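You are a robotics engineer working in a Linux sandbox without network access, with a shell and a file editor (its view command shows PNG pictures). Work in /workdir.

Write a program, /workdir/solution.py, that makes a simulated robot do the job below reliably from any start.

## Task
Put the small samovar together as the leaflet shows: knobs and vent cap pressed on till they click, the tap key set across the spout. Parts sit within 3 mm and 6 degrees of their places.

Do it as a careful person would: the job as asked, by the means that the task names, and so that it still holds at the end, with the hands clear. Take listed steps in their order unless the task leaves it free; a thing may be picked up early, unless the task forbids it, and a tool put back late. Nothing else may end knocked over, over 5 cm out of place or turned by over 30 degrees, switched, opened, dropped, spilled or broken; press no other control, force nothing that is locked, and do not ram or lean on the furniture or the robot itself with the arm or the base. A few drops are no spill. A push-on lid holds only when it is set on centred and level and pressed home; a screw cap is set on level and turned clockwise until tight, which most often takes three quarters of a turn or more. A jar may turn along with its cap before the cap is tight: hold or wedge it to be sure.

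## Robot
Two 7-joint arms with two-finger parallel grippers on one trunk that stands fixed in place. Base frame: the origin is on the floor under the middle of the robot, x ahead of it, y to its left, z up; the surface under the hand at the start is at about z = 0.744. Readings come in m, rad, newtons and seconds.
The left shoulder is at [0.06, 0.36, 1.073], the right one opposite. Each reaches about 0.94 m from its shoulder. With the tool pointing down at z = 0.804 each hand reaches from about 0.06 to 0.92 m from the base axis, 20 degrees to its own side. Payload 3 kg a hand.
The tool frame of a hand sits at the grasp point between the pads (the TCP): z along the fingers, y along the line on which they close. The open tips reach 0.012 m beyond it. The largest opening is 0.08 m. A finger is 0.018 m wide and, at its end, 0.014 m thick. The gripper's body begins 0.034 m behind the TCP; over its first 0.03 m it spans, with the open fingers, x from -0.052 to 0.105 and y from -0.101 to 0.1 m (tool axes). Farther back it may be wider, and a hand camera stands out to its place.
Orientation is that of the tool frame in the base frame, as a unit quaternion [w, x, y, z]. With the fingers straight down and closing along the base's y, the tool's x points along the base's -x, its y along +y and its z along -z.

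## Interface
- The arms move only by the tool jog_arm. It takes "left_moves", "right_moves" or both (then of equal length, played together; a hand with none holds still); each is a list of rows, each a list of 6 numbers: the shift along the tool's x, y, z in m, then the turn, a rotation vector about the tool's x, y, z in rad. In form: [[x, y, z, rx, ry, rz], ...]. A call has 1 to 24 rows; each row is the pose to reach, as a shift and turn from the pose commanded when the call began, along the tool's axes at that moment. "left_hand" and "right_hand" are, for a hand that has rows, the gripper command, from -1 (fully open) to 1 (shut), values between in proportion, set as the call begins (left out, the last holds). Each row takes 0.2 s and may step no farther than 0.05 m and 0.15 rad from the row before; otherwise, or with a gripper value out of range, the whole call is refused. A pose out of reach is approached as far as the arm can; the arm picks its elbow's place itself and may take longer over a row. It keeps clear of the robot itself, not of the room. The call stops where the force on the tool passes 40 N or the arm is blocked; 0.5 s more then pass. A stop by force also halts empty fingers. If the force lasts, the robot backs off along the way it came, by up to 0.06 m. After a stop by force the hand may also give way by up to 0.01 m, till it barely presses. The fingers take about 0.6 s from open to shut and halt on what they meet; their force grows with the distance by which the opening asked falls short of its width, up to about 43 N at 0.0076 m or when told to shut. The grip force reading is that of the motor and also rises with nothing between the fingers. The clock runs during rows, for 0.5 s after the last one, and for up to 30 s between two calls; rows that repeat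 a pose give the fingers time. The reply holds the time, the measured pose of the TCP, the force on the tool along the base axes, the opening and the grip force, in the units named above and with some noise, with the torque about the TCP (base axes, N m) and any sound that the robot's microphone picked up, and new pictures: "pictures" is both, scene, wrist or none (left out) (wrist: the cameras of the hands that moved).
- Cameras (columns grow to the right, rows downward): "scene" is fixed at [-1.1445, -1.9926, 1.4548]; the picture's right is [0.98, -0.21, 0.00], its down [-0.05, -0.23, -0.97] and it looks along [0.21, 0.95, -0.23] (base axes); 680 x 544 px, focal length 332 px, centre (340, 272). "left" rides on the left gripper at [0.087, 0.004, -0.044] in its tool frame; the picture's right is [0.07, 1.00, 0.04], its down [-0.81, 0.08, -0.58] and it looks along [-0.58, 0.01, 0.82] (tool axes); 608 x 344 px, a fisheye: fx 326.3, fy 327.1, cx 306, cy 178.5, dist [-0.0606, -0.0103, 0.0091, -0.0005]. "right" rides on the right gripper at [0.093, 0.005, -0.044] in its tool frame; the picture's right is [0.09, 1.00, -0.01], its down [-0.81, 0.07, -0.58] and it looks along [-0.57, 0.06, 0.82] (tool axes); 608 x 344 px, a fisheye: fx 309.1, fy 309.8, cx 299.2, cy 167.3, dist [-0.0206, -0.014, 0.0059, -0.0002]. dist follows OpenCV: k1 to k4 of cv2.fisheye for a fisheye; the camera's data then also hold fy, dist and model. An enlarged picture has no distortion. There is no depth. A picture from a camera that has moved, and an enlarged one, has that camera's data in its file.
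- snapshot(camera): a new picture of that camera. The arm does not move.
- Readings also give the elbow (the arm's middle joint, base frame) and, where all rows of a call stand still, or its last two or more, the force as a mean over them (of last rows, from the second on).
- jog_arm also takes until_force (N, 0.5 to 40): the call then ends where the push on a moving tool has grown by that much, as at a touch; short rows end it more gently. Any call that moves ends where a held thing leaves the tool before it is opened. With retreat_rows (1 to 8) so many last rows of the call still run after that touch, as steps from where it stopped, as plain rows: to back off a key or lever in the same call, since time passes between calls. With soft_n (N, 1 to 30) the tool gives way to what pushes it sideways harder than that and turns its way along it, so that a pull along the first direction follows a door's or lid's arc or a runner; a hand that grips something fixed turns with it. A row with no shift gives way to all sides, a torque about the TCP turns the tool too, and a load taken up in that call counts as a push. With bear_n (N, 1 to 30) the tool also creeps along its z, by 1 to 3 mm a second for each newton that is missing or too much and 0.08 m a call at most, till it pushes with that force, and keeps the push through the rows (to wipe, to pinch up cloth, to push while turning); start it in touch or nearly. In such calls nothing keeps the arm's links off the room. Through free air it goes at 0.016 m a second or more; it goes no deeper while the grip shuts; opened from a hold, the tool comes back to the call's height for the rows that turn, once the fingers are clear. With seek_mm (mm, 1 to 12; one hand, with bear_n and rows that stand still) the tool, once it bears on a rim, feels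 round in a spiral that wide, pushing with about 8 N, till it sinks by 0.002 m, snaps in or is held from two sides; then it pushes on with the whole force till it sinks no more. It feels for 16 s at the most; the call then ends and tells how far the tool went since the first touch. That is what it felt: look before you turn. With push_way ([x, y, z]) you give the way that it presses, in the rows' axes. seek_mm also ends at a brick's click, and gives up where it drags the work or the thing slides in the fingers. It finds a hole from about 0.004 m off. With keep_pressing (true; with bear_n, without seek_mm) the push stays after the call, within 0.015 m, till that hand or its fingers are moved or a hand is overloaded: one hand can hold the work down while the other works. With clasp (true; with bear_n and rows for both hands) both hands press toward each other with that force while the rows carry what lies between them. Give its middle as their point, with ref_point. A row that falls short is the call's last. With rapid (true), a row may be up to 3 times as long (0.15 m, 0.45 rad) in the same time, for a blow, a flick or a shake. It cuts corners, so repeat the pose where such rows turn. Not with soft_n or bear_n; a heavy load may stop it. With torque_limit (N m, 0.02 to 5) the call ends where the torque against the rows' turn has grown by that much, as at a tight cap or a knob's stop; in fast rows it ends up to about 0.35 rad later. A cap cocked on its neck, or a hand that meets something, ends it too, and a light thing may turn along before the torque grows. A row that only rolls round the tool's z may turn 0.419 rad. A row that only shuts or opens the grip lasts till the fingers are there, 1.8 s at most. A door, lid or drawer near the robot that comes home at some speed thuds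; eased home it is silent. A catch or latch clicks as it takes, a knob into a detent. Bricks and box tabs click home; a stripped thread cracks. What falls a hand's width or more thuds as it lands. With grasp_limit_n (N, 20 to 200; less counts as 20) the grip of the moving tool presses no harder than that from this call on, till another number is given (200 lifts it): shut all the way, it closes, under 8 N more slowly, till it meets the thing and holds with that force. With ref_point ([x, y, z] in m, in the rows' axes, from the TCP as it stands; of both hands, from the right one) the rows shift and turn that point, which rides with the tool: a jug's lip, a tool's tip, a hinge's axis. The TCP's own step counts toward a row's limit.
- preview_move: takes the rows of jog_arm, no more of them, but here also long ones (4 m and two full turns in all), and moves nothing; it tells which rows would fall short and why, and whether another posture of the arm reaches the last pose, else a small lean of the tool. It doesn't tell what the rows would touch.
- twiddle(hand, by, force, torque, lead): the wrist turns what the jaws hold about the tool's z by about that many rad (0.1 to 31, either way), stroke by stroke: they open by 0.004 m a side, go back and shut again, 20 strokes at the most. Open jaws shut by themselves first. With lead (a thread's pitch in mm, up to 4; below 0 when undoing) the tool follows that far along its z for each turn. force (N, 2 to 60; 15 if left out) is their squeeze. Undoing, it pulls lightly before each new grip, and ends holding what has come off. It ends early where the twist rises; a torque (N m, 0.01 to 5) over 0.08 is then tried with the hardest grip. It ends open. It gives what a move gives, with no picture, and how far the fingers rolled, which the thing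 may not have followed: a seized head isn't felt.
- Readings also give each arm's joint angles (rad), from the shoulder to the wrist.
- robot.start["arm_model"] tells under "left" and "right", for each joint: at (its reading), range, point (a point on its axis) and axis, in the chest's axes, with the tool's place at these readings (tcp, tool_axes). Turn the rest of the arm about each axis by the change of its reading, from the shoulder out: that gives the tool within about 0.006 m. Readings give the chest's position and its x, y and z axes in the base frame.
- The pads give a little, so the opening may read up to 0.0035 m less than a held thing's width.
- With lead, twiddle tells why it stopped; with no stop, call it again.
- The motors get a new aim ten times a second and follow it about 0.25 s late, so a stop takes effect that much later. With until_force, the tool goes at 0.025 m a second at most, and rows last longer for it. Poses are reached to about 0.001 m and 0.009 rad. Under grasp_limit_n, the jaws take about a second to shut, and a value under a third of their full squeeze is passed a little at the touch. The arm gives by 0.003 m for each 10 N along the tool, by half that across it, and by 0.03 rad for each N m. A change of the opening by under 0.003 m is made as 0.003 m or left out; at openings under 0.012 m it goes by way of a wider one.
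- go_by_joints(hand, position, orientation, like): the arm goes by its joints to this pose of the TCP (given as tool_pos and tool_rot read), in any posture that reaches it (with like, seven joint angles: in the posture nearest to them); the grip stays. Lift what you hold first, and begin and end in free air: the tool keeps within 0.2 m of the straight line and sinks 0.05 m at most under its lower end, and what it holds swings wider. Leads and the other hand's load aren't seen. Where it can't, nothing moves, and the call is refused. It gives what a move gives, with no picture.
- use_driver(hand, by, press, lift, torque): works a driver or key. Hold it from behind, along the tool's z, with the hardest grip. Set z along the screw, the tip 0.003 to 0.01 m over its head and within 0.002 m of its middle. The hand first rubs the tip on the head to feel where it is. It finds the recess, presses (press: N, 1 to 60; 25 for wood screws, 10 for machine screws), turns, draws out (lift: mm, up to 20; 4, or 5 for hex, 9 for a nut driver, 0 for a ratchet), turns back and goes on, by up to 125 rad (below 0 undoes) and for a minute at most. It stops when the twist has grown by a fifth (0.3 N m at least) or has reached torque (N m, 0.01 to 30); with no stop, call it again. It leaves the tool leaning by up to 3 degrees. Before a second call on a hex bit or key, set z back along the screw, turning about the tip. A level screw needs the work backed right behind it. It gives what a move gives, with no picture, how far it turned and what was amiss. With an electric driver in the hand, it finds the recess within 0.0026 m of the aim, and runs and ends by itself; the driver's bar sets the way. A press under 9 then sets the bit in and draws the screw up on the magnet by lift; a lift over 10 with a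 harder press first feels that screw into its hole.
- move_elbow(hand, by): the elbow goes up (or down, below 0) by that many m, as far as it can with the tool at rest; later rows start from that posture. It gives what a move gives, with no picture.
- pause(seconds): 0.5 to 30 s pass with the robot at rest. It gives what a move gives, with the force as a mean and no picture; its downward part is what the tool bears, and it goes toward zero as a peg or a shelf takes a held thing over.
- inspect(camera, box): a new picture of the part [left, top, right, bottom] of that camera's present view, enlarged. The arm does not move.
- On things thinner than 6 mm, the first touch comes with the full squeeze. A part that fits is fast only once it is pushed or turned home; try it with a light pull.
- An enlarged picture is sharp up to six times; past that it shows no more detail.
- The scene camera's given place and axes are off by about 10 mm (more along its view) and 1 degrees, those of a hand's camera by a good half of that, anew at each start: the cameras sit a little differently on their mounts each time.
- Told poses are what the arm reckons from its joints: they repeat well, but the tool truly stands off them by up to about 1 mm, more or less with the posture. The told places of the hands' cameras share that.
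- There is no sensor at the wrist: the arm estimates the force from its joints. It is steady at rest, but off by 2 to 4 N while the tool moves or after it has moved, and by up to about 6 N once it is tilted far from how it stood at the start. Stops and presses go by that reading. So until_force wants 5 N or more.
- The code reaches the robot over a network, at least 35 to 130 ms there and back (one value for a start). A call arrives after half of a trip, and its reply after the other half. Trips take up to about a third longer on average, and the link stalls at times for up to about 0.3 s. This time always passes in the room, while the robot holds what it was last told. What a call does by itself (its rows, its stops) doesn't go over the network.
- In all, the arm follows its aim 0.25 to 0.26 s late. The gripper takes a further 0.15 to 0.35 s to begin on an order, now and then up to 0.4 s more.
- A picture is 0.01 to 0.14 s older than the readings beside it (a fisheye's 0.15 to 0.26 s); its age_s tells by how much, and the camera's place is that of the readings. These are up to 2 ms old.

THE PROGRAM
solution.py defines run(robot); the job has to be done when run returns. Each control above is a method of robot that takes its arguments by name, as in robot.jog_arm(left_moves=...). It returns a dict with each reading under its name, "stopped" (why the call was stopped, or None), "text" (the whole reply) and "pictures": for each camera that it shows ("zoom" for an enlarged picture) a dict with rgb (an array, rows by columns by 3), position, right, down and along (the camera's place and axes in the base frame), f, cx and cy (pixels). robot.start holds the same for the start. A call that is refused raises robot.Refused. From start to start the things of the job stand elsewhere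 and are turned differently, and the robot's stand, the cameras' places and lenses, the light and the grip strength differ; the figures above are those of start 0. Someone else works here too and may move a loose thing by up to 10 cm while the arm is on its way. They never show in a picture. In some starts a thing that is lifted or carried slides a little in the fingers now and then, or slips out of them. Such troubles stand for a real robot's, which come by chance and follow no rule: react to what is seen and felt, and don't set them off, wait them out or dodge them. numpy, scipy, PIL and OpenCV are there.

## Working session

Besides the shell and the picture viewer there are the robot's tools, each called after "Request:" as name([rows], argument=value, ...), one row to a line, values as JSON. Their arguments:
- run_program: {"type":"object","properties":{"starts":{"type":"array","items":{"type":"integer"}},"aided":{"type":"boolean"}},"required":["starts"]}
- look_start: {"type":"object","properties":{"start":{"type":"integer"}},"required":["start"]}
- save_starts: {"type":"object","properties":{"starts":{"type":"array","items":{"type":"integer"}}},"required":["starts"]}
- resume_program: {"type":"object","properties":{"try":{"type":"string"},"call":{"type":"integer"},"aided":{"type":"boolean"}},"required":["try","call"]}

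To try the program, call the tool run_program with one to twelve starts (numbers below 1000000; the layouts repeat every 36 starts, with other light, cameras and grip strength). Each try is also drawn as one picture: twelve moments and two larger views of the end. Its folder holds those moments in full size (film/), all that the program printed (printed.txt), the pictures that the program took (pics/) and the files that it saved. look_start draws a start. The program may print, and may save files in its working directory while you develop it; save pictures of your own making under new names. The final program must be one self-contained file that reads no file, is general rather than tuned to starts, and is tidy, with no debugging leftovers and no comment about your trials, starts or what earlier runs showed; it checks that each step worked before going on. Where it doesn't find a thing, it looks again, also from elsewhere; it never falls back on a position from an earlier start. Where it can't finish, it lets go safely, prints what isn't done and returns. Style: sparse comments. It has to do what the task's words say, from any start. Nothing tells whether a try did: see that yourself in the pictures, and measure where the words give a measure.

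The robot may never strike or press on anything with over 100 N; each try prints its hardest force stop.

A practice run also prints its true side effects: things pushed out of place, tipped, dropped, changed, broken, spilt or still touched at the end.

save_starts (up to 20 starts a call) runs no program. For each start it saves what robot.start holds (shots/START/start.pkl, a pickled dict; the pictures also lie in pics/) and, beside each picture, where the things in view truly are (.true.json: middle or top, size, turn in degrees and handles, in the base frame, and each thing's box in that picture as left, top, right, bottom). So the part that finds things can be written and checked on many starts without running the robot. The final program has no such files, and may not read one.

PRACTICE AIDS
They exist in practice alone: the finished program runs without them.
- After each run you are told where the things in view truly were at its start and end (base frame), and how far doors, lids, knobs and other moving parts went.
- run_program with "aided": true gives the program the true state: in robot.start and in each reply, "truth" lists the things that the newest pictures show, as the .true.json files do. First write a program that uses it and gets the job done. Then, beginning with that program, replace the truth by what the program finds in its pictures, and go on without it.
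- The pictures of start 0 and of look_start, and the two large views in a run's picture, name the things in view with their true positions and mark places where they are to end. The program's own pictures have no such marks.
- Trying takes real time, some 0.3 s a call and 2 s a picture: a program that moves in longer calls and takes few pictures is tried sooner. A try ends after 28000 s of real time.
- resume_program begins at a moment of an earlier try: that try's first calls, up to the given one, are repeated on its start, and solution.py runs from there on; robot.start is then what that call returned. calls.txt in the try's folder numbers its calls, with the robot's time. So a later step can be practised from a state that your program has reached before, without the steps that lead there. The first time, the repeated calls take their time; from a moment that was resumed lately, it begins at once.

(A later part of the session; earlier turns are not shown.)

```bash
cd /workdir && cat src/h_room.py
```

```text
# ---------------------------------------------------------------- the room

Route = namedtuple("Route", "path swing end")
SWINGS = (0, 0.5, -0.5, 1.0, -1.0)
TOPSY = 115 * DEG
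# Directions to look from, in degrees off the line from the shoulder.
ANY_SIDE = (0, 40, -40, 80, -80, 120, -120)
SIDES = (20, -20), (100, 80, 120, 60), (-100, -80, -120, -60)


def standing(T):
    return abs(T[2, 2]) > np.cos(25 * DEG)


class Thing:
    """A part and where it is."""

    def __init__(self, name, shape, T, score=1.0):
        self.name, self.shape, self.T, self.score = name, shape, T, score
        self.seated, self.evidence = False, 0.0

    @property
    def sure(self):
        return self.score > (0.64 if self.name in DARK else 0.7)

    @property
    def middle(self):
        return carry(self.T, self.shape.middle)

    @property
    def spot(self):
        return np.r_[self.middle[:2], carry(self.T, self.shape.corners)[:, 2].min()]

    @property
    def cloud(self):
        return carry(self.T, self.shape.cloud)

    @property
    def opening(self):
        return self.size("width") + 10 * MM

    @property
    def tilt(self):
        return angle(self.T[:3, 2], UP)

    @property
    def roll(self):
        """How far a lying part is turned about its axis from having its y level."""
        return 0.0 if standing(self.T) else np.arctan2(self.T[2, 1], -self.T[2, 0])

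    def size(self, what):
        part = PARTS[self.name]
        if self.name == "key" and abs(np.sin(self.roll)) > 0.6:
            part = KEY_ON_EDGE
        elif self.tilt > TOPSY:
            part = UPENDED.get(self.name, part)
        return getattr(part, what) * MM * self.shape.scale


class Obstacles:
    """Points that the hand, its load and the arm must keep off."""

    def __init__(self, points, table):
        self.points, self.table, self.tree = points, table, cKDTree(points)

    def gap(self, X, limit):
        near = self.tree.query(X, distance_upper_bound=limit)[0]
        return np.minimum(np.minimum(near, limit), X[..., 2] - self.table)

    def hand_gap(self, T, opening, limit=20 * MM):
        centre, half = hand_boxes(opening)
        local = carry(inv(T), self.points)
        near = (local > (centre - half).min(0) - limit) & (local < (centre + half).max(0) + limit)
        gap = norm(np.maximum(np.abs(local[near.all(1), None] - centre) - half, 0)).min(initial=limit)
        return min(gap, 4 * (carry(T, hand_corners(opening))[..., 2].min() - self.table))

    def loaded_gap(self, T, opening, load, limit):
        gap = self.hand_gap(T, opening, limit)
        return gap if load is None else min(gap, self.gap(carry(T, load), limit).min())

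    def passable(self, path, opening, load, margin):
        """Whether a path keeps the margin, or nearly as much as its ends do."""
        ends = [(T, self.loaded_gap(T, opening, load, margin)) for T in (path[0], path[-1])]
        for T in path[1:-1]:
            needed = min(gap + 0.1 * apart(T, end)[0] for end, gap in ends)
            if self.loaded_gap(T, opening, load, margin) < 0.7 * min(needed, margin) - MM:
                return False
        return True

    def skim(self, path, opening, load, margin):
        """The heights that carry a load along a path just clear of what is under it."""
        outline = np.r_[load, hand_corners(opening).reshape(-1, 3)]
        heights = []
        for T in path:
            floor = self.table + margin - (outline @ T[2, :3]).min()
            z = floor + 0.26
            while z > floor:
                spare = self.loaded_gap(shifted(T, (z - T[2, 3]) * UP), opening, load, 0.08) - margin
                if spare < 3 * MM:
                    break
                z = max(floor, z - spare - 4 * MM)
            heights.append(z)
        heights[0], heights[-1] = path[0, 2, 3], path[-1, 2, 3]
        k = np.arange(len(path))
        return (heights - 50 * MM * np.maximum(np.abs(k[:, None] - k) - 0.7, 0)).max(1)


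def leaflet_points(cells, blocked, low):
    """The leaflet is a sheet that leans back from the straight front of a large blocked region."""
    far = cells[:, 0, 0] > 0.66
    x, y = cells[far, 0, 0][blocked[far].argmax(0)], cells[0, :, 1]
    inner = (x > 0.68) & (x < 1.0)
    if inner.sum() < 10:
        return np.zeros((0, 3))
    lines = [(slope, a - slope * b) for slope in np.arange(-0.6, 0.6, 0.02) for a, b in np.c_[x, y][inner][::4]]
    line = max(lines, key=lambda line: (np.abs(np.polyval(line, y) - x)[inner] < 6 * MM).sum())
    sill = (low & (np.abs(cells[..., 0] - np.polyval(line, y)) < 8 * MM)).any(0)
    sill = ndimage.binary_dilation(ndimage.binary_opening(sill, np.ones(12)), iterations=3)
    behind = np.where(sill, 0, x - np.polyval(line, y))
    stretches = ndimage.label(behind < 20 * MM)[0] * (behind > -20 * MM)
    y = y[stretches == 1 + np.bincount(stretches)[1:].argmax()]
    y = np.arange(y.min() - CELL, y.max() + 3 * CELL, 2 * CELL)
    foot = np.c_[np.polyval(line, y), y, 0 * y + cells[0, 0, 2]]
    back = 0.52 * unit(np.array([1, -line[0], 0]))
    levels = np.arange(0, 0.29, 0.01)
    return np.concatenate([foot + z * (UP + back) for z in levels]
                          + [foot[[0, -1]] + z * UP + d * back for z in levels for d in np.arange(z, 0.36, 0.02)])


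def thinned(path):
    kept = [path[0]]
    for T, after in zip(path[1:], path[2:]):
        bent = angle(T[:3, 3] - kept[-1][:3, 3], after[:3, 3] - T[:3, 3]) > 0.3
        if row_count(kept[-1], after) > 0.98 or (bent and apart(kept[-1], T)[0] > MM):
            kept.append(T)
    return kept[1:] + [path[-1]]


def stroke(*poses):
    return np.array([poses[0]] + [between(A, B, k / 5) for A, B in zip(poses, poses[1:]) for k in range(1, 6)])


class Room:
    """What stands on the table, how to look at it and how to get the arms round it."""

    def __init__(self, robot):
        self.arms = [Arm(robot, name) for name in ("left", "right")]
        self.table = TABLE_GUESS
        self.kit, self.body, self.things = None, None, []
        self.clutter = grid(*TABLE_AREA, 0.02, TABLE_GUESS + 0.28).reshape(-1, 3)
        self.spots = np.zeros((0, 3))
        self.spurned = []

    def obstacles(self, without=None):
        points = [self.clutter] + [thing.cloud for thing in self.things if thing is not without]
        if self.body:
            points.append(carry(self.body.T, self.kit["trim"].cloud))
        return Obstacles(np.concatenate(points), self.table)

    def with_only(self, things):
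        """A copy of the room to plan in, with these things in it. The body comes first."""
        room = copy.copy(self)
        room.things = [copy.copy(thing) if thing.seated else thing for thing in things]
        room.body = room.things[0]
        return room

    def on_table(self, T):
        return T[2, 3] < self.table + 0.068

    def rise(self, thing, T):
        """How far a thing at T has to go up to be free."""
        return 22 * MM if self.on_table(T) else thing.size("travel") + HOVER

    def links_clear(self, arm, track, obstacles, slack):
        centres, radii = arm.chain.spheres(track)
        other = self.arms[arm is self.arms[0]]
        theirs, sizes = other.chain.spheres(other.posture[None])
        return ((obstacles.gap(centres, 0.12) > radii + 8 * MM * slack).all()
                and (norm(centres[:, :, None] - theirs[0]) > radii[:, None] + sizes + 0.03 * slack).all()
                and centres[:, :9, 0].min() > 0.14 + 0.02 * slack and centres[..., 0].max() < 0.99 - 0.02 * slack)

    def route(self, arm, start, q, poses, opening, obstacles, load=None, margin=20 * MM, low=False, slack=1):
        """A free way to the first of the poses, from which the arm can go straight on through the others."""
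        top = max(start[2, 3], poses[0][2, 3])
        high = max(top + 0.02, self.table + 0.3)
        ways = [(0, 0), (top, 0), (top + 0.05, 0), (top, 0.6), (high, 0), (high, 0.6), (high + 0.07, 0),
                (high + 0.07, 0.5), (high + 0.07, -0.5), (high + 0.07, 1.2)]
        if low:
            heights = obstacles.skim(arm.chain.paths(start, poses[0][None], 0)[0, CROSSING], opening, load, margin)
            ways[:0] = [(np.maximum(heights, self.table + z), 0) for z in (0, 0.08, 0.13)]
        paths = np.concatenate([arm.chain.paths(start, poses[0][None], *way) for way in ways])
        onward = np.tile(stroke(*poses), (len(ways), 1, 1, 1))
        out, back = paths[:, :-8], np.concatenate([paths[:, -9:], onward], 1)
        tracks, room = arm.chain.follow(q, out)
        good = room.min(1) > np.clip(room[:, 0] - 0.01, -0.3, 0.05 * slack)
        for swing in SWINGS if len(poses) > 1 else (0,):
            if not good.any():
                break
            chosen = np.flatnonzero(good)
            turned = np.array([arm.chain.swung(q, swing) if swing else q for q in tracks[chosen, -1]])
            for k, like, track, room in zip(chosen, turned, *arm.chain.follow(turned, back[chosen])):
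                if room.min() > 0.05 * slack and self.links_clear(arm, track, obstacles, slack):
                    good[k] = (self.links_clear(arm, tracks[k], obstacles, slack)
                               and obstacles.passable(paths[k], opening, load, margin))
                    if good[k]:
                        return Route(paths[k], like if swing else None, track[-1])
        return None

    def go(self, arm, *poses, margin=20 * MM, slacks=(1, 0), within=2.5 * MM):
        """Takes the hand to the first of the poses. False if there is no way."""
        shift, turn = apart(arm.goal, poses[0])
        if shift < 5 * MM and turn < DEG and len(poses) == 1:
            return True
        load = arm.load and carry(arm.hold, arm.load.shape.cloud)
        obstacles = self.obstacles(arm.load)
        for slack in slacks:
            route = self.route(arm, arm.goal, arm.q, poses, arm.width, obstacles, load, margin, bool(arm.load), slack)
            if route:
                break
        else:
            return False
        if route.swing is None:
            stop = arm.run(thinned(route.path))
        else:
            stop = (arm.run(thinned(route.path[:-8])) or arm.take_posture(arm.goal, route.swing)
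                    or arm.run(thinned(route.path[-9:])))
        if stop or not arm.reach(poses[0], within):
            raise Lost(f"the {arm.name} arm was stopped on its way" if stop else f"the {arm.name} arm fell short")
        return True

    def visit(self, arm, T, margin=20 * MM):
        """Takes an empty hand to a viewpoint. False if it doesn't get there."""
        try:
            return self.go(arm, T, margin=margin, slacks=(1,), within=20 * MM)
        except Lost:
            return False

    def park(self, arm, leeway=0.4):
        for back in (0, 0, 0.06):
            try:
                if self.go(arm, arm.home, slacks=(1, 0, -2), within=20 * MM):
                    break
            except Lost:
                pass
            rise = max(0, self.table + 0.36 - arm.goal[2, 3])
            arm.run([shifted(arm.goal, np.array([-back, 0, rise]))], until_force=15)
        if np.abs(arm.q - arm.posture).max() > leeway or apart(arm.pose, arm.home)[0] > 0.02:
            arm.take_posture(arm.home, arm.posture)

    def make_way(self, arm):
        self.park(self.arms[arm is self.arms[0]])

    def nearest_arms(self, X):
        return sorted(self.arms, key=lambda arm: norm(X - arm.chain.shoulder) + 0.3 * norm(X - arm.pose[:3, 3]))

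    def overview(self, offset=0.0):
        """Whole pictures of the table from all sides."""
        views = []
        for arm in self.arms:
            self.make_way(arm)
            self.park(arm)
            arm.open()
            for x, y, turn in ((0.38, 0.25, 0), (0.66, 0.12, -20), (0.68, 0.5, -90)):
                R = rot_z(arm.side * turn * DEG)
                if self.visit(arm, frame([x, arm.side * y, 1.15] + arm.side * offset * R[:, 1], R @ DOWN)):
                    views.append(arm.snapshot())
        return views

    def survey(self, views):
        """Maps what is in the way. Gives the cells that hold something not yet known."""
        cells, heights = relief(views, self.table)
        wide = ndimage.binary_opening(np.pad(heights > 0, 12, constant_values=True), np.ones((11, 11)))
        labels, _ = ndimage.label(wide[12:-12, 12:-12] & ~self.covered(cells))
        blocked = np.isin(labels, labels[(heights > 0.29) & (labels > 0)])
        rest = (heights > 0) | specks(cells + 8 * MM * UP, views)
        rest &= ~ndimage.binary_dilation(blocked, iterations=2) & ~self.covered(cells)
        top = cv2.convexHull(np.argwhere(heights.T == 0).astype(np.int32))
        top = cv2.fillConvexPoly(np.zeros(rest.shape, np.uint8), top, 1)
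        rest &= ndimage.binary_erosion(top, iterations=5) & (cells[..., 0] < 0.98)
        self.clutter = np.concatenate([leaflet_points(cells, blocked, rest)] + [
            cells[rest & (heights >= z)] + z * UP for z in np.arange(5, 70, 6) * MM])
        self.spots = cells[ndimage.distance_transform_edt(np.pad(~blocked, 1))[1:-1, 1:-1] * CELL > 0.09]
        return cells, rest

    def covered(self, cells):
        clouds = [thing.cloud for thing in self.things] + [carry(self.body.T, self.kit["trim"].cloud)]
        points = np.concatenate(clouds)
        low = np.concatenate([cloud[:, 2] < self.table + (0.02 if thing is self.body else 0.07)
                              for thing, cloud in zip(self.things + [self.body], clouds)])
        near = cKDTree(points[low, :2]).query(cells[..., :2], distance_upper_bound=0.01)[0] < 8 * MM
        return ndimage.binary_fill_holes(near)

    def measure_body(self, offset):
        """Finds the body, and by it the table's height, the parts' size and how the cameras sit.

        Gives the whole pictures of the table, or None if the pictures don't bear the result out.
        """
        for arm in self.arms:
            arm.camera.error = np.eye(4)
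        overview = self.overview(offset)
        self.set_body(*find_body(overview))
        self.survey(overview)
        views = []
        for arm in self.arms[::-1]:
            self.make_way(arm)
            for turn, elevation, distance in ((60, 30, 0.36), (40, 70, 0.25), (-50, 50, 0.24),
                                              (-15, 15, 0.24), (0, 50, 0.42)):
                for ease in (0, 0.25, 0.5, 0.75, 1):
                    azimuth = arm.bearing(self.body.middle) - arm.side * turn * (1 - ease) * DEG
                    pitch = (elevation + ease * (40 - elevation)) * DEG
                    stand = arm.sight(self.body.middle, azimuth, pitch, distance + 0.04 * ease)
                    if self.visit(arm, stand, 40 * MM):
                        views.append(arm.zoom(self.body.middle, 0.14))
                        break
        shape, T = self.body.shape, self.body.T
        sightings = [sighting(shape, T, view) for view in views]
        self.set_body(*calibrate(shape, T, views, (6, 4, 3, 2, 2), sightings))
        supports = [Trace(self.body.shape, self.body.T, view).support() for view in views]
        return overview if len(views) > 6 and np.sort(supports)[1] > 0.45 else None

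    def set_body(self, T, scale):
        self.kit, self.table = make_kit(scale), T[2, 3]
        self.body = Thing("body", self.kit["body"], T)
        self.body.seated = True
        self.things = [self.body]

    def riders(self, host):
        return [thing for thing in self.things[1:] if thing.seated and SEATS[thing.name][0] == host.name]

    def move(self, thing, T):
        """Notes a new pose for a thing and all that sits on it."""
        for rider in self.riders(thing):
            self.move(rider, T @ inv(thing.T) @ rider.T)
        thing.T = T

    def outline(self, host):
        """A thing's shape together with what has clicked onto it, and those parts."""
        riders = [thing for thing in self.riders(host) if thing.name in CLICKS]
        lathes = [Lathe(thing.shape.lathes[0].a / MM, carry(inv(host.T), thing.T[:3, 3]) / host.shape.scale / MM)
                  for thing in riders]
        return Shape(host.shape.lathes + lathes, host.shape.scale, host.shape.pinned), riders

    def follow_body(self, overview=()):
        """Measures anew where the body stands and how its lid is turned. False if it isn't seen there."""
        body = self.body
        if overview and (on_bare(body.cloud, overview) > 0.02 or tap_support(body.shape, body.T, overview) < 0.3):
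            guesses = [body.T @ spun(a * DEG) for a in range(0, 360, 6)]
            for radius in (0.22, 0.04):
                T = locate(body.shape, guesses, overview, radius, (200, 200) + ON_TABLE[2:])[0]
                guesses = [T @ inv(guesses[0]) @ guess for guess in guesses]
            self.move(body, tap_first(body.shape, T, overview))
            self.survey(overview)
        view = self.peer(body.middle, 0.14, 0.36, body)
        if view is None:
            return False
        guesses = [body.T @ spun(a * DEG) for a in range(-20, 21, 4)]
        T, support = locate(body.shape, guesses, [view], 35 * MM, ON_TABLE, others=self.around(body.middle, 0.1, body))
        if support < 0.5:
            return False
        self.move(body, T)
        for lid in set(self.named("lid")) & set(self.riders(body)):
            shape, riders = self.outline(lid)
            others = self.around(lid.middle, 0.1, lid, *riders)
            self.move(lid, turn_by_pins(shape, lid.T, view, others, 40))
        return True

    def peer(self, X, radius, distance, thing=None, turns=ANY_SIDE):
        """An enlarged picture of the ball round X from where nothing else hides it, or None."""
        obstacles = self.obstacles()
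        others = [other.cloud for other in self.things if not (thing and other.seated)]
        blinds = cKDTree(np.concatenate(others + [self.clutter[norm(self.clutter - X) > radius], [X - UP]]))

        def in_sight(eye):
            return blinds.query(np.linspace(X + 25 * MM * unit(eye - X), eye, 80))[0].min() > 12 * MM

        for arm in self.arms:
            view = arm.view_from(arm.pose)
            ray = X - view.eye
            if (0 in turns and view.inside(view.project(X), 0.8 * radius / view.pixel_size(X))
                    and angle(ray, view.T[:3, 2]) < 20 * DEG and angle(ray, -UP) < 55 * DEG
                    and norm(ray) < 1.4 * distance and in_sight(view.eye)):
                return arm.zoom(X, radius)
        for elevation, arm, turn in itertools.product((50, 35, 70), self.nearest_arms(X), turns):
            T = arm.sight(X, arm.bearing(X) - arm.side * turn * DEG, elevation * DEG, distance)
            if (in_sight(arm.view_from(T).eye) and obstacles.hand_gap(T, WIDEST) >= 20 * MM
                    and arm.room_at(T[None])[0] > 0.15):
                self.make_way(arm)
                if self.visit(arm, T):
                    arm.open()
                    return arm.zoom(X, radius)
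        return None

    def wanted(self):
        """The parts that aren't surely found."""
        return [name for name in PARTS if sum(thing.sure for thing in self.named(name)) < STEPS.count(name)]

    def take_stock(self, overview, variant=0):
        """Looks closely at whatever the whole pictures show on the table; in the later variants from the sides."""
        turns = SIDES[variant] + ANY_SIDE[1:] if variant else ANY_SIDE
        self.things = [thing for thing in self.things
                       if thing.seated or (thing.sure and on_bare(thing.cloud, overview) < 0.04)]
        cells, unknown = self.survey(overview)
        closeups = []
        while unknown.any() and self.wanted():
            depth = ndimage.gaussian_filter(ndimage.distance_transform_edt(unknown), 1) * unknown
            spot, size = cells.reshape(-1, 3)[depth.argmax()], depth.max() * CELL
            if size < 1.5 * MM:
                break
            view = next((view for X, view in closeups if norm(X - spot) < 32 * MM), None)
            if view is None:
                view = self.peer(spot + 20 * MM * UP, 55 * MM + size / 2, 0.3, turns=turns)
                closeups += [(spot, view)] if view else []
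            thing = view and self.identify(self.wanted(), spot, view, overview, 15 * MM + size / 3, None, variant > 0)
            if thing and not thing.sure:
                view = self.peer(thing.middle, thing.shape.radius + 30 * MM, 0.25, thing, SIDES[1] + SIDES[2])
                again = view and self.identify(self.wanted(), thing.spot, view, overview, thorough=False)
                thing = max(thing, again or thing, key=lambda thing: thing.score)
            if thing:
                self.add(thing)
                unknown &= ~self.covered(cells)
            unknown &= norm(cells - spot) > max(size, 10 * MM) + CELL
        self.survey(overview)

    def add(self, thing):
        self.things.append(thing)
        same = self.named(thing.name)
        if len(same) > STEPS.count(thing.name):
            self.things.remove(min(same, key=lambda other: other.score + other.seated))

    def named(self, name):
        return [thing for thing in self.things if thing.name == name]

    def seats(self, name):
        """The free seats for a part."""
        host, places = SEATS[name]
        host = self.named(host)[0]
        poses = [host.T @ frame(np.array(p) * MM * host.shape.scale) for p in places]
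        taken = [thing.T for thing in self.named(name) if thing.seated]
        return [T for T in poses if all(apart(T, other)[0] > 0.02 for other in taken)]

    def around(self, X, radius, *without):
        """The shapes and poses of the things that may hide a place."""
        return [(thing.shape, thing.T) for thing in self.things
                if thing not in without and norm(thing.middle - X) < radius + thing.shape.radius]

    def identify(self, names, spot, view, overview=(), radius=18 * MM, without=None, thorough=True):
        """The part that stands or lies near this spot of a level surface, or None."""
        others = self.around(spot, 0.05, without)

        def fitted(name, rests, doubt, tries, least):
            shape = self.kit[name]
            guesses = [shape.lying(spot, yaw * DEG, tilt * DEG, roll * DEG) for tilt, roll in rests
                       for yaw in range(0, 360, 15 if tilt % 180 or name == "key" else 360)]
            if all(on_bare(carry(T, shape.cloud[::9]), overview) > 0.5 for T in guesses):
                return None
            T, support = locate(shape, guesses, [view], radius, doubt, others=others, tries=tries)
            thing = Thing(name, shape, T, support - 2 * on_bare(carry(T, shape.cloud), overview))
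            thing.evidence = (thing.score - 0.5) * Trace(shape, T, view, others).length
            taken = any(norm(other.middle - thing.middle) < 15 * MM for other in self.things if other is not without)
            return thing if thing.score > least and not taken and coloured_like(thing, view) else None

        found = [fitted(name, [rest], ON_TABLE, 3, 0.58) for name in names for rest in RESTS[name]]
        if thorough and len(names) < 3 and not any(thing and thing.sure for thing in found):
            for name in names:
                rests = itertools.product(range(15, 180, 15), range(0, 180, 30 if name == "key" else 180))
                found.append(fitted(name, rests, PROPPED, 12, 0.66))
        return max(filter(None, found), key=lambda thing: (thing.sure, thing.evidence), default=None)


def coloured_like(thing, view):
    """Whether the pixels within a thing are dark or not, as that part is."""
    away = ndimage.distance_transform_edt(view.silhouette(thing.shape, thing.T) == 0) * view.pixel_size(thing.middle)
    light = view.rgb.max(2)
    inside, round_it = light[away == 0], light[(away > 0) & (away < 3.5 * MM)]
    if min(len(inside), len(round_it)) < 50:
        return False
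    if thing.name in DARK:
        return np.percentile(inside, 70) < 0.82 * np.percentile(round_it, 60 if thing.score > 0.75 else 30)
    return np.percentile(inside, 70) > 0.4 * np.median(round_it)
```

```bash
cd /workdir && cat src/i_plan.py src/c_kit.py
```

```text
# ---------------------------------------------------------------- planning

Plan = namedtuple("Plan", "arm grip roll goal opening rough cost")
Tow = namedtuple("Tow", "arm poses width path blockers")
APPROACH = 50 * MM
HOVER = 12 * MM


def backed(T, distance=APPROACH):
    return shifted(T, -distance * T[:3, 2])


def upturned_lid(thing):
    return thing.name == "lid" and thing.tilt > TOPSY


def goals_for(room, name):
    """Where a part goes next: to a seat or, if it is the lid upside down, up on edge between the arms."""
    if any(map(upturned_lid, room.named(name))):
        return [frame([0.54, 0, room.table + 0.42], rot_x(-arm.side * np.pi / 2) @ DOWN) for arm in room.arms]
    return room.seats(name)


def grips(room, thing, goal, rough):
    """Tool poses in the part's frame that close across its axis, as deep as they can, at several leans.

    Each comes with a roll of the open hand, which the part follows as the fingers shut.
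    """
    if upturned_lid(thing):
        between_hole_and_rim = np.array([0, 41 * MM * thing.shape.scale, thing.size("grip")])
        yield from ((frame(between_hole_and_rim, rot_z(flip)), np.eye(4)) for flip in (0, np.pi))
        return
    upright = min(thing.T[2, 2], goal[2, 2]) > 0.9
    if upright:
        leans = np.arange(-60, 61, 10) if rough else np.arange(-30, 31, 10)
    else:
        leans = thing.tilt / DEG + (np.arange(-60, 61, 15) if rough else np.arange(-55, 56, 5))
        leans = np.r_[leans, -leans]
    rolls = (0, 22, -22) if upright and rough and thing.name != "lid" else (0,)
    itself = Obstacles(thing.shape.cloud, -1)
    for flip, lean, roll in itertools.product((0,) if upright else (0, np.pi), leans, rolls):
        R = rot_z(flip - thing.roll) @ rot_y(-lean * DEG) @ DOWN
        G = backed(frame(thing.size("grip") * UP, R), 3 * MM)
        G = shifted(G, max(0, thing.size("floor") - carry(G, FINGERTIPS)[:, 2].min()) * UP)
        for T in (thing.T, goal):
            ground = carry(T, thing.shape.corners)[:, 2].min()
            G = shifted(G, max(0, ground + 1.3 * MM - carry(T @ G, FINGERTIPS)[:, 2].min()) * T[2, :3])
        if thing.name == "lid":
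            basket = room.kit["basket"].corners - 4 * MM * UP
            G = shifted(G, max(0, -28.5 * MM - carry(inv(G), basket)[:, 2].min()) / -R[2, 2] * UP)
        steep = (thing.T @ G)[2, 2] < (-0.45 if rough and not roll else -0.6) and (goal @ G)[2, 2] < 0.1
        if steep and itself.hand_gap(spun(45 * DEG * thing.shape.pinned) @ G, thing.opening) > MM:
            yield shifted(G, 3 * MM * bool(roll) * UP), frame(R=rot_x(roll * DEG))


def spins(thing, T, rough=False):
    """Turns in a thing's own frame that make no difference to the grip, or that a rough grip may ignore."""
    angles = np.arange(0, 360, 15) * DEG
    if standing(T):
        return np.array([spun(a) for a in angles[::12 if thing.name == "key" and not rough else 1]])
    if not rough or thing.shape.radius > 22 * MM:
        return np.eye(4)[None]
    return np.array([inv(T) @ nudged(T, thing.size("grip") * UP, np.r_[0, 0, 0, 0, 0, a]) for a in angles])


def reach_cost(arm, poses):
    room = arm.room_at(poses)
    twist = arm.chain.stance(poses)[:, 6] - heading((poses[:, :3, 3] - arm.chain.shoulder).T)
    return np.where(room > 0.07, (np.maximum(0.4 - room, 0) / 0.2) ** 2 + 0.2 * twist ** 2, np.inf)


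def pose_costs(room, poses, opening, obstacles, rise):
    """What each arm makes of each tool pose."""
    flat = poses.reshape(-1, 4, 4)
    costs = np.array([np.maximum(reach_cost(arm, flat), reach_cost(arm, frame(rise * UP) @ flat))
                      for arm in room.arms])
    costs += (np.arccos(np.clip(-flat[:, 2, 2], -1, 1)) / (45 * DEG)) ** 2
    wrists = flat[:, None, :3, 3] - np.array([0.135, 0.19, 0.245])[:, None] * flat[:, None, :3, 2]
    costs[:, obstacles.gap(wrists, 0.06).min(1) < 0.055] = np.inf
    for k in np.flatnonzero(np.isfinite(costs).any(0)):
        gap = min(obstacles.hand_gap(backed(flat[k], d), opening) for d in (0, APPROACH / 2))
        if gap < 1.5 * MM:
            costs[:, k] = np.inf
        else:
            sideways = obstacles.hand_gap(shifted(flat[k], 6 * MM * UP), opening)
            costs[:, k] += max(0, 4 - gap / MM) ** 2 / 4 + max(0, 14 - sideways / MM) ** 2 / 30
            costs[:, k] += 5 * sum(np.less(apart(flat[k], T), (20 * MM, 25 * DEG)).all() for T in room.spurned)
    return costs.reshape(2, *poses.shape[:2])


def pick_options(room, thing, goal, rough):
    """Grips with their rolls, spins, the opening, and what each arm makes of each grip at each spin."""
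    holds, rolls = np.reshape(list(grips(room, thing, goal, rough)), (-1, 2, 4, 4)).swapaxes(0, 1)
    first = spins(thing, thing.T, rough and abs(goal[2, 2] - thing.T[2, 2]) < 0.1)
    opening = thing.opening + 7 * MM * (rough and not standing(thing.T))
    cost = np.zeros((2, 0, len(first)))
    if len(holds):
        cost = pose_costs(room, thing.T @ first @ (holds @ rolls)[:, None], opening, room.obstacles(thing), 0.03)
    return holds, rolls, first, opening, cost + 8 * np.abs(rolls[:, 1, 2, None])


def plan_move(room, thing, goal, limit=np.inf, rough=False):
    """The best way to take a thing to a goal pose in one go, or None."""
    holds, rolls, first, opening, cost = pick_options(room, thing, goal, rough)
    if not (cost < limit).any():
        return None
    obstacles, last = room.obstacles(thing), spins(thing, goal)
    places = goal @ last @ holds[:, None]
    blind = (places @ room.arms[0].mount)[..., 2, 3] < goal[2, 3] + 25 * MM
    placing = pose_costs(room, places, opening, obstacles, thing.size("travel")) + 2 * blind
    cost = cost[..., None] + placing[:, :, None]
    if thing.name == "lid" and not upturned_lid(thing):
        between_pins = np.abs(first[:, 0, 0] * first[:, 0, 1]) > 0.4
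        cost[:, :, ~np.diag(between_pins)] = np.inf
    best = None
    for _ in range(30 if rough else 14):
        a, h, i, j = np.unravel_index(cost.argmin(), cost.shape)
        if not cost[a, h, i, j] < (best.cost if best else limit):
            break
        plan = Plan(room.arms[a], first[i] @ holds[h], rolls[h], goal @ last[j] @ inv(first[i]), opening, rough,
                    cost[a, h, i, j])
        picking, placing = rehearse(room, thing, plan, obstacles)
        if plan.cost + picking + placing < (best.cost if best else limit):
            best = plan._replace(cost=plan.cost + picking + placing)
        cost[a, h, i, j] = np.inf
        cost[a, h, i] += picking
        cost[a, :, i] += 0.3 * bool(picking)
        cost[a, :, :, j] += 0.6 * bool(placing)
    return best


def pick_poses(room, thing, plan):
    pick = thing.T @ plan.grip @ plan.roll
    return backed(pick), pick, shifted(pick, room.rise(thing, thing.T) * UP)


def place_poses(room, thing, goal, grip):
    place = goal @ grip
    return shifted(place, room.rise(thing, goal) * UP), place, backed(place)


def roomy(obstacles, poses, opening):
    return all(obstacles.hand_gap(T, opening) > 1.4 * MM for T in stroke(*poses))


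def way_to(room, arm, poses, opening, obstacles):
    return roomy(obstacles, poses, opening) and room.route(arm, arm.home, arm.posture, poses, opening, obstacles)


def rehearse(room, thing, plan, obstacles):
    """The added costs of getting to the thing and of carrying it on."""
    picking, placing = pick_poses(room, thing, plan), place_poses(room, thing, plan.goal, plan.grip)
    there = way_to(room, plan.arm, picking, plan.opening, obstacles)
    if not there:
        return np.inf, 0
    load = carry(inv(plan.grip), thing.shape.cloud)
    for k, start in enumerate((picking[-1], backed(picking[-1]))):
        on = (roomy(obstacles, placing, plan.opening) and roomy(obstacles, (picking[-1], start), plan.opening)
              and room.route(plan.arm, start, there.end, placing, thing.size("width"), obstacles, load))
        if on:
            return 1.5 * (there.swing is not None), 1.5 * (on.swing is not None) + k
    return 0, np.inf


def can_pick(room, thing, rough):
    holds, rolls, first, opening, cost = pick_options(room, thing, thing.T, rough)
    plans = [Plan(room.arms[a], first[i] @ holds[h], rolls[h], None, opening, rough, cost[a, h, i])
             for a, h, i in np.argwhere(np.isfinite(cost))]
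    obstacles = room.obstacles(thing)
    return any(way_to(room, plan.arm, pick_poses(room, thing, plan), opening, obstacles)
               for plan in sorted(plans, key=lambda plan: plan.cost)[::len(plans) // 50 + 1])


def free_spots(room, thing):
    """Handy spots on the table with room for a thing, best first."""
    clear = cKDTree(room.obstacles(thing).points[:, :2]).query(room.spots[:, :2])[0] - thing.shape.radius
    merit = 3 * np.minimum(clear, 0.09) - norm((room.spots[:, :2] - (0.52, 0)) * (1, 0.4))
    merit[clear < 0.015] = -np.inf
    merit -= 0.15 * norm(room.spots - thing.middle)
    while np.isfinite(merit.max(initial=-np.inf)):
        spot = room.spots[merit.argmax()]
        merit[norm(room.spots - spot) < 0.1] = -np.inf
        yield spot


def plan_detour(room, thing, seats, limit, rough):
    """A move to a free spot from which the thing is easier to fit, or None. What is upside down gets tipped over."""
    if not can_pick(room, thing, rough):
        return None
    tilt = thing.tilt
    slopes = [tilt - 75 * DEG, tilt - 63 * DEG] if tilt > TOPSY and not upturned_lid(thing) else []
    if tilt > 25 * DEG and (rough or tilt < TOPSY):
        slopes.append(tilt)
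    for spot in itertools.islice(free_spots(room, thing), 6):
        goals = [thing.shape.lying(spot, yaw * DEG, slope, thing.roll)
                 for slope in slopes for yaw in (180, 135, 225, 90, 270, 0, 45, -45)[:5 if slope == tilt else 8]]
        if tilt < TOPSY:
            goals += [frame(spot) @ spun(yaw * DEG) for yaw in ((0, 90, 45, -45) if thing.name in KEYED else (0,))]
        for goal in goals:
            now, thing.T = thing.T, goal
            onward = tilt > TOPSY or not seats or any(plan_move(room, thing, seat, limit) for seat in seats)
            thing.T = now
            plan = onward and plan_move(room, thing, goal, rough=rough)
            if plan:
                return plan
    return None


def plan_step(room, loose, seats):
    """The thing to take next and the plan for it, which is None if there is no way."""
    plans = [(plan_move(room, thing, seat), thing) for thing in loose for seat in seats]
    plan, thing = min(plans, key=lambda p: p[0].cost if p[0] else np.inf, default=(None, None))
    if plan:
        return thing, plan.cost > 10 and plan_detour(room, thing, seats, plan.cost - 3, False) or plan
    for rough, thing in itertools.product((False, True), loose):
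        plan = plan_detour(room, thing, seats, np.inf, rough)
        if plan:
            break
    return thing, plan


def plan_clearing(room, loose):
    """A part that crowds the loose things and a plan to move it off, which is None if there is none."""
    crowded = cKDTree(np.concatenate([thing.cloud for thing in loose]))
    gaps = {other: crowded.query(other.cloud)[0].min() - other.shape.height
            for other in room.things if not other.seated and other not in loose}
    for other, rough in itertools.product(sorted(gaps, key=gaps.get), (False, True)):
        plan = gaps[other] < 20 * MM and plan_detour(room, other, (), np.inf, rough)
        if plan:
            return other, plan
    return None, None


def unbarred(room, thing):
    """Whether a part could be fetched if no other lay about."""
    return plan_step(room.with_only([other for other in room.things if other.seated] + [thing]), [thing], ())[1]


def knobs_can_go_on(room):
    """Whether knobs that lay handy could be taken to both their seats, with the body where it is."""
    room = room.with_only([room.body])
    room.clutter = room.clutter[room.clutter[:, 2] > room.table + 0.07]
    room.things.append(Thing("lid", room.kit["lid"], room.seats("lid")[0]))
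    shape, y = room.kit["knob"], room.body.T[1, 3]
    knobs = [Thing("knob", shape, shape.lying(np.array([0.5, y / 2 + side, room.table]), np.pi, np.pi / 2))
             for side in (0.32, -0.32)]
    return all(any(plan_move(room, knob, seat, 11) for knob in knobs) for seat in room.seats("knob"))


def tow_paths(room):
    """Ways to swing the body round by its tap and pull it straight on, each with the parts that it would meet."""
    origin, pivot = room.body.T, frame([-17 * MM, 0, 0])
    outline = cKDTree(np.r_[room.body.shape.cloud, room.kit["trim"].cloud])
    fixed = room.clutter[norm((room.clutter - origin[:3, 3])[:, :2]) > 0.1][::3]

    def meets(path, points):
        gaps = [outline.query(carry(inv(T), points), distance_upper_bound=0.02)[0].min(initial=1) for T in path]
        return min(gaps) < min(gaps[0] - MM, 14 * MM)

    for turn in np.arange(-90, 91, 10):
        path = [origin @ pivot @ spun(a * DEG) @ inv(pivot) for a in np.linspace(0, turn, abs(turn) // 10 + 1)]
        while len(path) < 26 and path[-1][0, 0] < -0.6 and path[-1][0, 3] > 0.48 and abs(path[-1][1, 3]) < 0.3:
            if meets(path, fixed):
                break
            if len(path) > 1:
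                yield path, [thing for thing in room.things if not thing.seated and meets(path, thing.cloud)]
            path = path + [path[-1] @ frame([d, 0, 0]) for d in (0.02, 0.04)]


def barring(room, T, thing):
    """How near the body at T comes to a thing and to the arm that reaches for it."""
    reach = {arm: (arm.chain.shoulder - thing.middle)[:2] for arm in room.arms}
    longest = max(0.8, min(map(norm, reach.values())))
    return max(0, 0.24 - max(norm(np.linspace(0, way, 40) + (thing.middle - T[:3, 3])[:2]).min()
                             for way in reach.values() if norm(way) <= longest))


def plan_tow(room, loose=(), name=""):
    """A way to pull the body to where one of the loose things can be fetched (and, if named, fitted), or None."""
    def demerit(path, blockers):
        others = [thing for thing in room.things if not thing.seated and thing not in blockers]
        T, tap = path[-1], carry(path[-1], [0.13, 0, 0])
        return (min((barring(room, T, thing) for thing in loose), default=0.3 * T[0, 0])
                + sum(max(0, barring(room, T, thing) - 0.09, 0.09 - norm(tap - thing.spot)) for thing in others)
                + 0.004 * len(path) + 0.06 * len(blockers))

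    key = next((thing for thing in room.riders(room.body) if thing.name == "key"), None)
    height, width = np.array([112, 32.8] if key else [93, 22]) * MM * room.body.shape.scale
    hitches = [frame([115 * MM * room.body.shape.scale, 0, height], rot_y(lean * DEG) @ DOWN @ rot_z(flip))
               for lean, flip in ((25, np.pi), (40, np.pi), (55, 0))]
    free = [thing for thing in room.things if not thing.seated and thing not in loose and unbarred(room, thing)]
    ways = [(path, blockers) for path, blockers in tow_paths(room) if set(blockers) <= set(free)]
    chances = 10
    for path, blockers in sorted(ways, key=lambda way: demerit(*way))[:40]:
        cleared = room.with_only([thing for thing in room.things if thing not in blockers])
        obstacles = cleared.obstacles(key and cleared.named("key")[0])
        others = Obstacles(np.concatenate([room.clutter] + [thing.cloud for thing in cleared.things
                                                            if not thing.seated]), room.table)
        for hitch, arm in itertools.product(hitches, room.nearest_arms(path[-1][:3, 3])):
            poses = [backed(path[0] @ hitch)] + [T @ hitch for T in path] + [backed(path[-1] @ hitch)]
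            if (roomy(obstacles, poses[:2], width + 14 * MM) and min(others.hand_gap(T, width) for T in poses) > 6 * MM
                    and room.route(arm, arm.home, arm.posture, poses, width + 14 * MM, obstacles)):
                break
        else:
            continue
        cleared.move(cleared.body, path[-1])
        if knobs_can_go_on(cleared) and (not loose or plan_step(cleared, loose, name and goals_for(cleared, name))[1]):
            blockers += [thing for thing in free if thing not in blockers and not unbarred(cleared, thing)]
            return Tow(arm, poses, width, path, blockers)
        chances -= 1
        if not chances:
            break
    return None


class Shape:
    """A part made of lathes, with its origin in the middle of its foot and z along its axis."""

    def __init__(self, lathes, scale, pinned=False):
        self.lathes, self.scale, self.pinned = lathes, scale, pinned
        self.rings = [lathe.rings() * scale for lathe in lathes]
        self.corners = np.concatenate(self.rings).reshape(-1, 3)
        self.height = self.corners[:, 2].max()
        self.middle = np.array([0, 0, self.height / 2])
        self.radius = norm(self.corners - self.middle).max()
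        self.cloud = scale * np.concatenate([lathe.surface(7 * MM) for lathe in lathes])

    def edges(self, eye, step):
        found = [lathe.edges(eye / self.scale, step / self.scale) for lathe in self.lathes]
        X, tangents, outline = map(np.concatenate, zip(*found))
        return X * self.scale, tangents, outline

    def hides(self, X, eye):
        hidden = np.zeros(len(X), bool)
        for lathe in self.lathes:
            hidden[~hidden] = lathe.hides(X[~hidden] / self.scale, eye / self.scale)
        return hidden

    def lying(self, spot, yaw, tilt, roll=0.0):
        """The pose with its middle over a spot on a level surface."""
        R = rot_z(yaw) @ rot_y(tilt) @ rot_z(roll)
        return frame(spot - np.r_[(R @ self.middle)[:2], (self.corners @ R[2]).min()], R)


# In mm: the height of the grip and of the lowest fingertip over the part's foot, the width there and
# how far the part slides onto its seat.
Part = namedtuple("Part", "grip floor width travel")
PARTS = {
    "key": Part(33, 22, 32.8, 22),
    "basket": Part(57, 51.7, 33.9, 50),
    "lid": Part(22, 15.5, 44.0, 47),
    "knob": Part(11, 2.5, 17.9, 9),
    "cap": Part(7, 2.5, 16.9, 8),
    "damper": Part(18, 13, 13.0, 7),
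    "crown": Part(55, 44, 57.9, 63),
}
KEY_ON_EDGE = Part(40, 29, 5, 22)
UPENDED = {
    "basket": Part(12, -50, 26.6, 0),
    "lid": Part(10, -50, 50, 0),
    "knob": Part(11, -50, 17.9, 0),
    "cap": Part(6, -50, 16.9, 0),
    "damper": Part(8, -50, 33.9, 0),
    "crown": Part(9, -50, 51.6, 0),
}
# The tilts and rolls at which a part can rest, in degrees.
RESTS = {
    "key": [(0, 0), (80.5, 12), (80.5, -12), (99.5, 15), (99.5, -15), (72.4, 90)],
    "basket": [(0, 0), (85.5, 0), (180, 0)],
    "lid": [(0, 0), (180, 0)],
    "knob": [(90, 0), (0, 0), (180, 0)],
    "cap": [(0, 0), (90, 0), (180, 0)],
    "damper": [(0, 0), (50, 0), (129.5, 0)],
    "crown": [(0, 0), (86.2, 0), (180, 0)],
}
STEPS = ("key", "basket", "lid", "knob", "knob", "cap", "damper", "crown")
KEYED = {"key": 2, "lid": 1}
CLICKS = ("knob", "cap")
DARK = ("knob", "basket")
# What each part goes on, and where its foot then is in that one's frame, in mm.
SEATS = {
    "key": ("body", [(118, 0, 76)]),
    "basket": ("body", [(0, 0, 168.1)]),
    "lid": ("body", [(0, 0, 172.1)]),
    "knob": ("lid", [(0, 47, 13), (0, -47, 13)]),
    "cap": ("lid", [(47, 0, 13)]),
    "damper": ("basket", [(0, 0, 55)]),
    "crown": ("lid", [(0, 0, 13)]),
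}


def make_kit(scale):
    """The parts' shapes. The body's x points along the spout, the lid's toward the vent."""
    level = rot_y(np.pi / 2)
    pin = [(0, 13), (2.72, 13), (2.72, 20), (1.8, 22), (0, 22)]
    kit = {
        "body": [
            Lathe([(0, 50), (33, 50), (61, 66.3), (70.2, 79.1), (75.9, 104.4), (75.9, 144.9),
                   (73.2, 160.5), (70.4, 165.7), (63.3, 171.8), (64, 178.1), (63, 178.1),
                   (62, 171.8), (72, 154), (72, 103), (51, 61), (17, 53), (17, 217),
                   (16.5, 218.1), (15.7, 218.1), (15.7, 61), (0, 61)], crease=55),
            Lathe([(0, 66), (6.1, 66), (10.5, 72), (10.5, 95), (11.5, 98), (7.15, 98),
                   (6.15, 97), (6.15, 72), (0, 72)], (118, 0, 0), crease=40),
            rod(5.3, 50, (0, 102, 152), level), rod(5.3, 50, (0, -102, 152), level),
            rod(5.8, 44, (88, 0, 82), level)],
        "key": [
            Lathe([(0, 0), (4, 0), (5.48, 2), (5.48, 22), (8.96, 22), (8.96, 25), (4, 28),
                   (0, 28)], crease=40),
            hoop(6.4, 2.5, (0, 7.5, 36)), hoop(6.4, 2.5, (0, -7.5, 36)), hoop(6.4, 2.5, (0, 0, 46))],
        "basket": [
            Lathe([(0, 0), (11.5, 0), (13.3, 3), (13.3, 50), (16.96, 50), (16.96, 62), (13.95, 62),
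                   (12.2, 60), (12.2, 2), (0, 2)])],
        "lid": [
            Lathe([(18, 11.5), (57, 10), (57, 0), (58.5, 0), (59.7, 1.5), (59.7, 6), (66, 6), (66, 9),
                   (57.8, 13), (22, 13), (22, 28), (21, 29), (18, 29)]),
            Lathe(pin, (0, 47, 0)), Lathe(pin, (0, -47, 0)),
            Lathe([(0, 13), (4.47, 13), (4.47, 19), (3.3, 21), (0, 21)], (47, 0, 0))],
        "knob": [
            Lathe([(0, 10), (3.35, 10), (3.35, 1), (4.35, 0), (6.96, 0), (6.96, 4), (8.93, 7),
                   (8.93, 18), (5.96, 22), (0, 22)], crease=40)],
        "cap": [
            Lathe([(0, 9), (5.1, 9), (5.1, 1), (6.1, 0), (8.46, 0), (8.46, 12), (5.5, 14.5), (0, 15)],
                  crease=40)],
        "damper": [
            Lathe([(0, 0), (11.1, 0), (12.3, 1.5), (12.3, 7), (16.96, 7), (16.96, 9), (6.5, 12),
                   (6.5, 22), (4, 25), (0, 25)], crease=45)],
        "crown": [
            Lathe([(23.3, 0), (25.8, 0), (25.8, 13), (24.5, 15), (24.5, 39), (28.95, 47.5),
                   (28.95, 62), (27.9, 62), (27.9, 47.5), (23.3, 39.3)], crease=45)],
    }
    kit["trim"] = ([rod(38, 34, (0, 0, 33)), rod(8, 30, (140, 0, 80), level), rod(10, 42, (146, 0, 62))]
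                   + [rod(7, 110, (0, y, 7), level) for y in range(-48, 49, 16)]
                   + [rod(7, 46, (x, 88 * y, 134), rot_x(-y * 38 * DEG)) for x in (-20, 20) for y in (-1, 1)])
    return {name: Shape(lathes, scale, name == "lid") for name, lathes in kit.items()}
```

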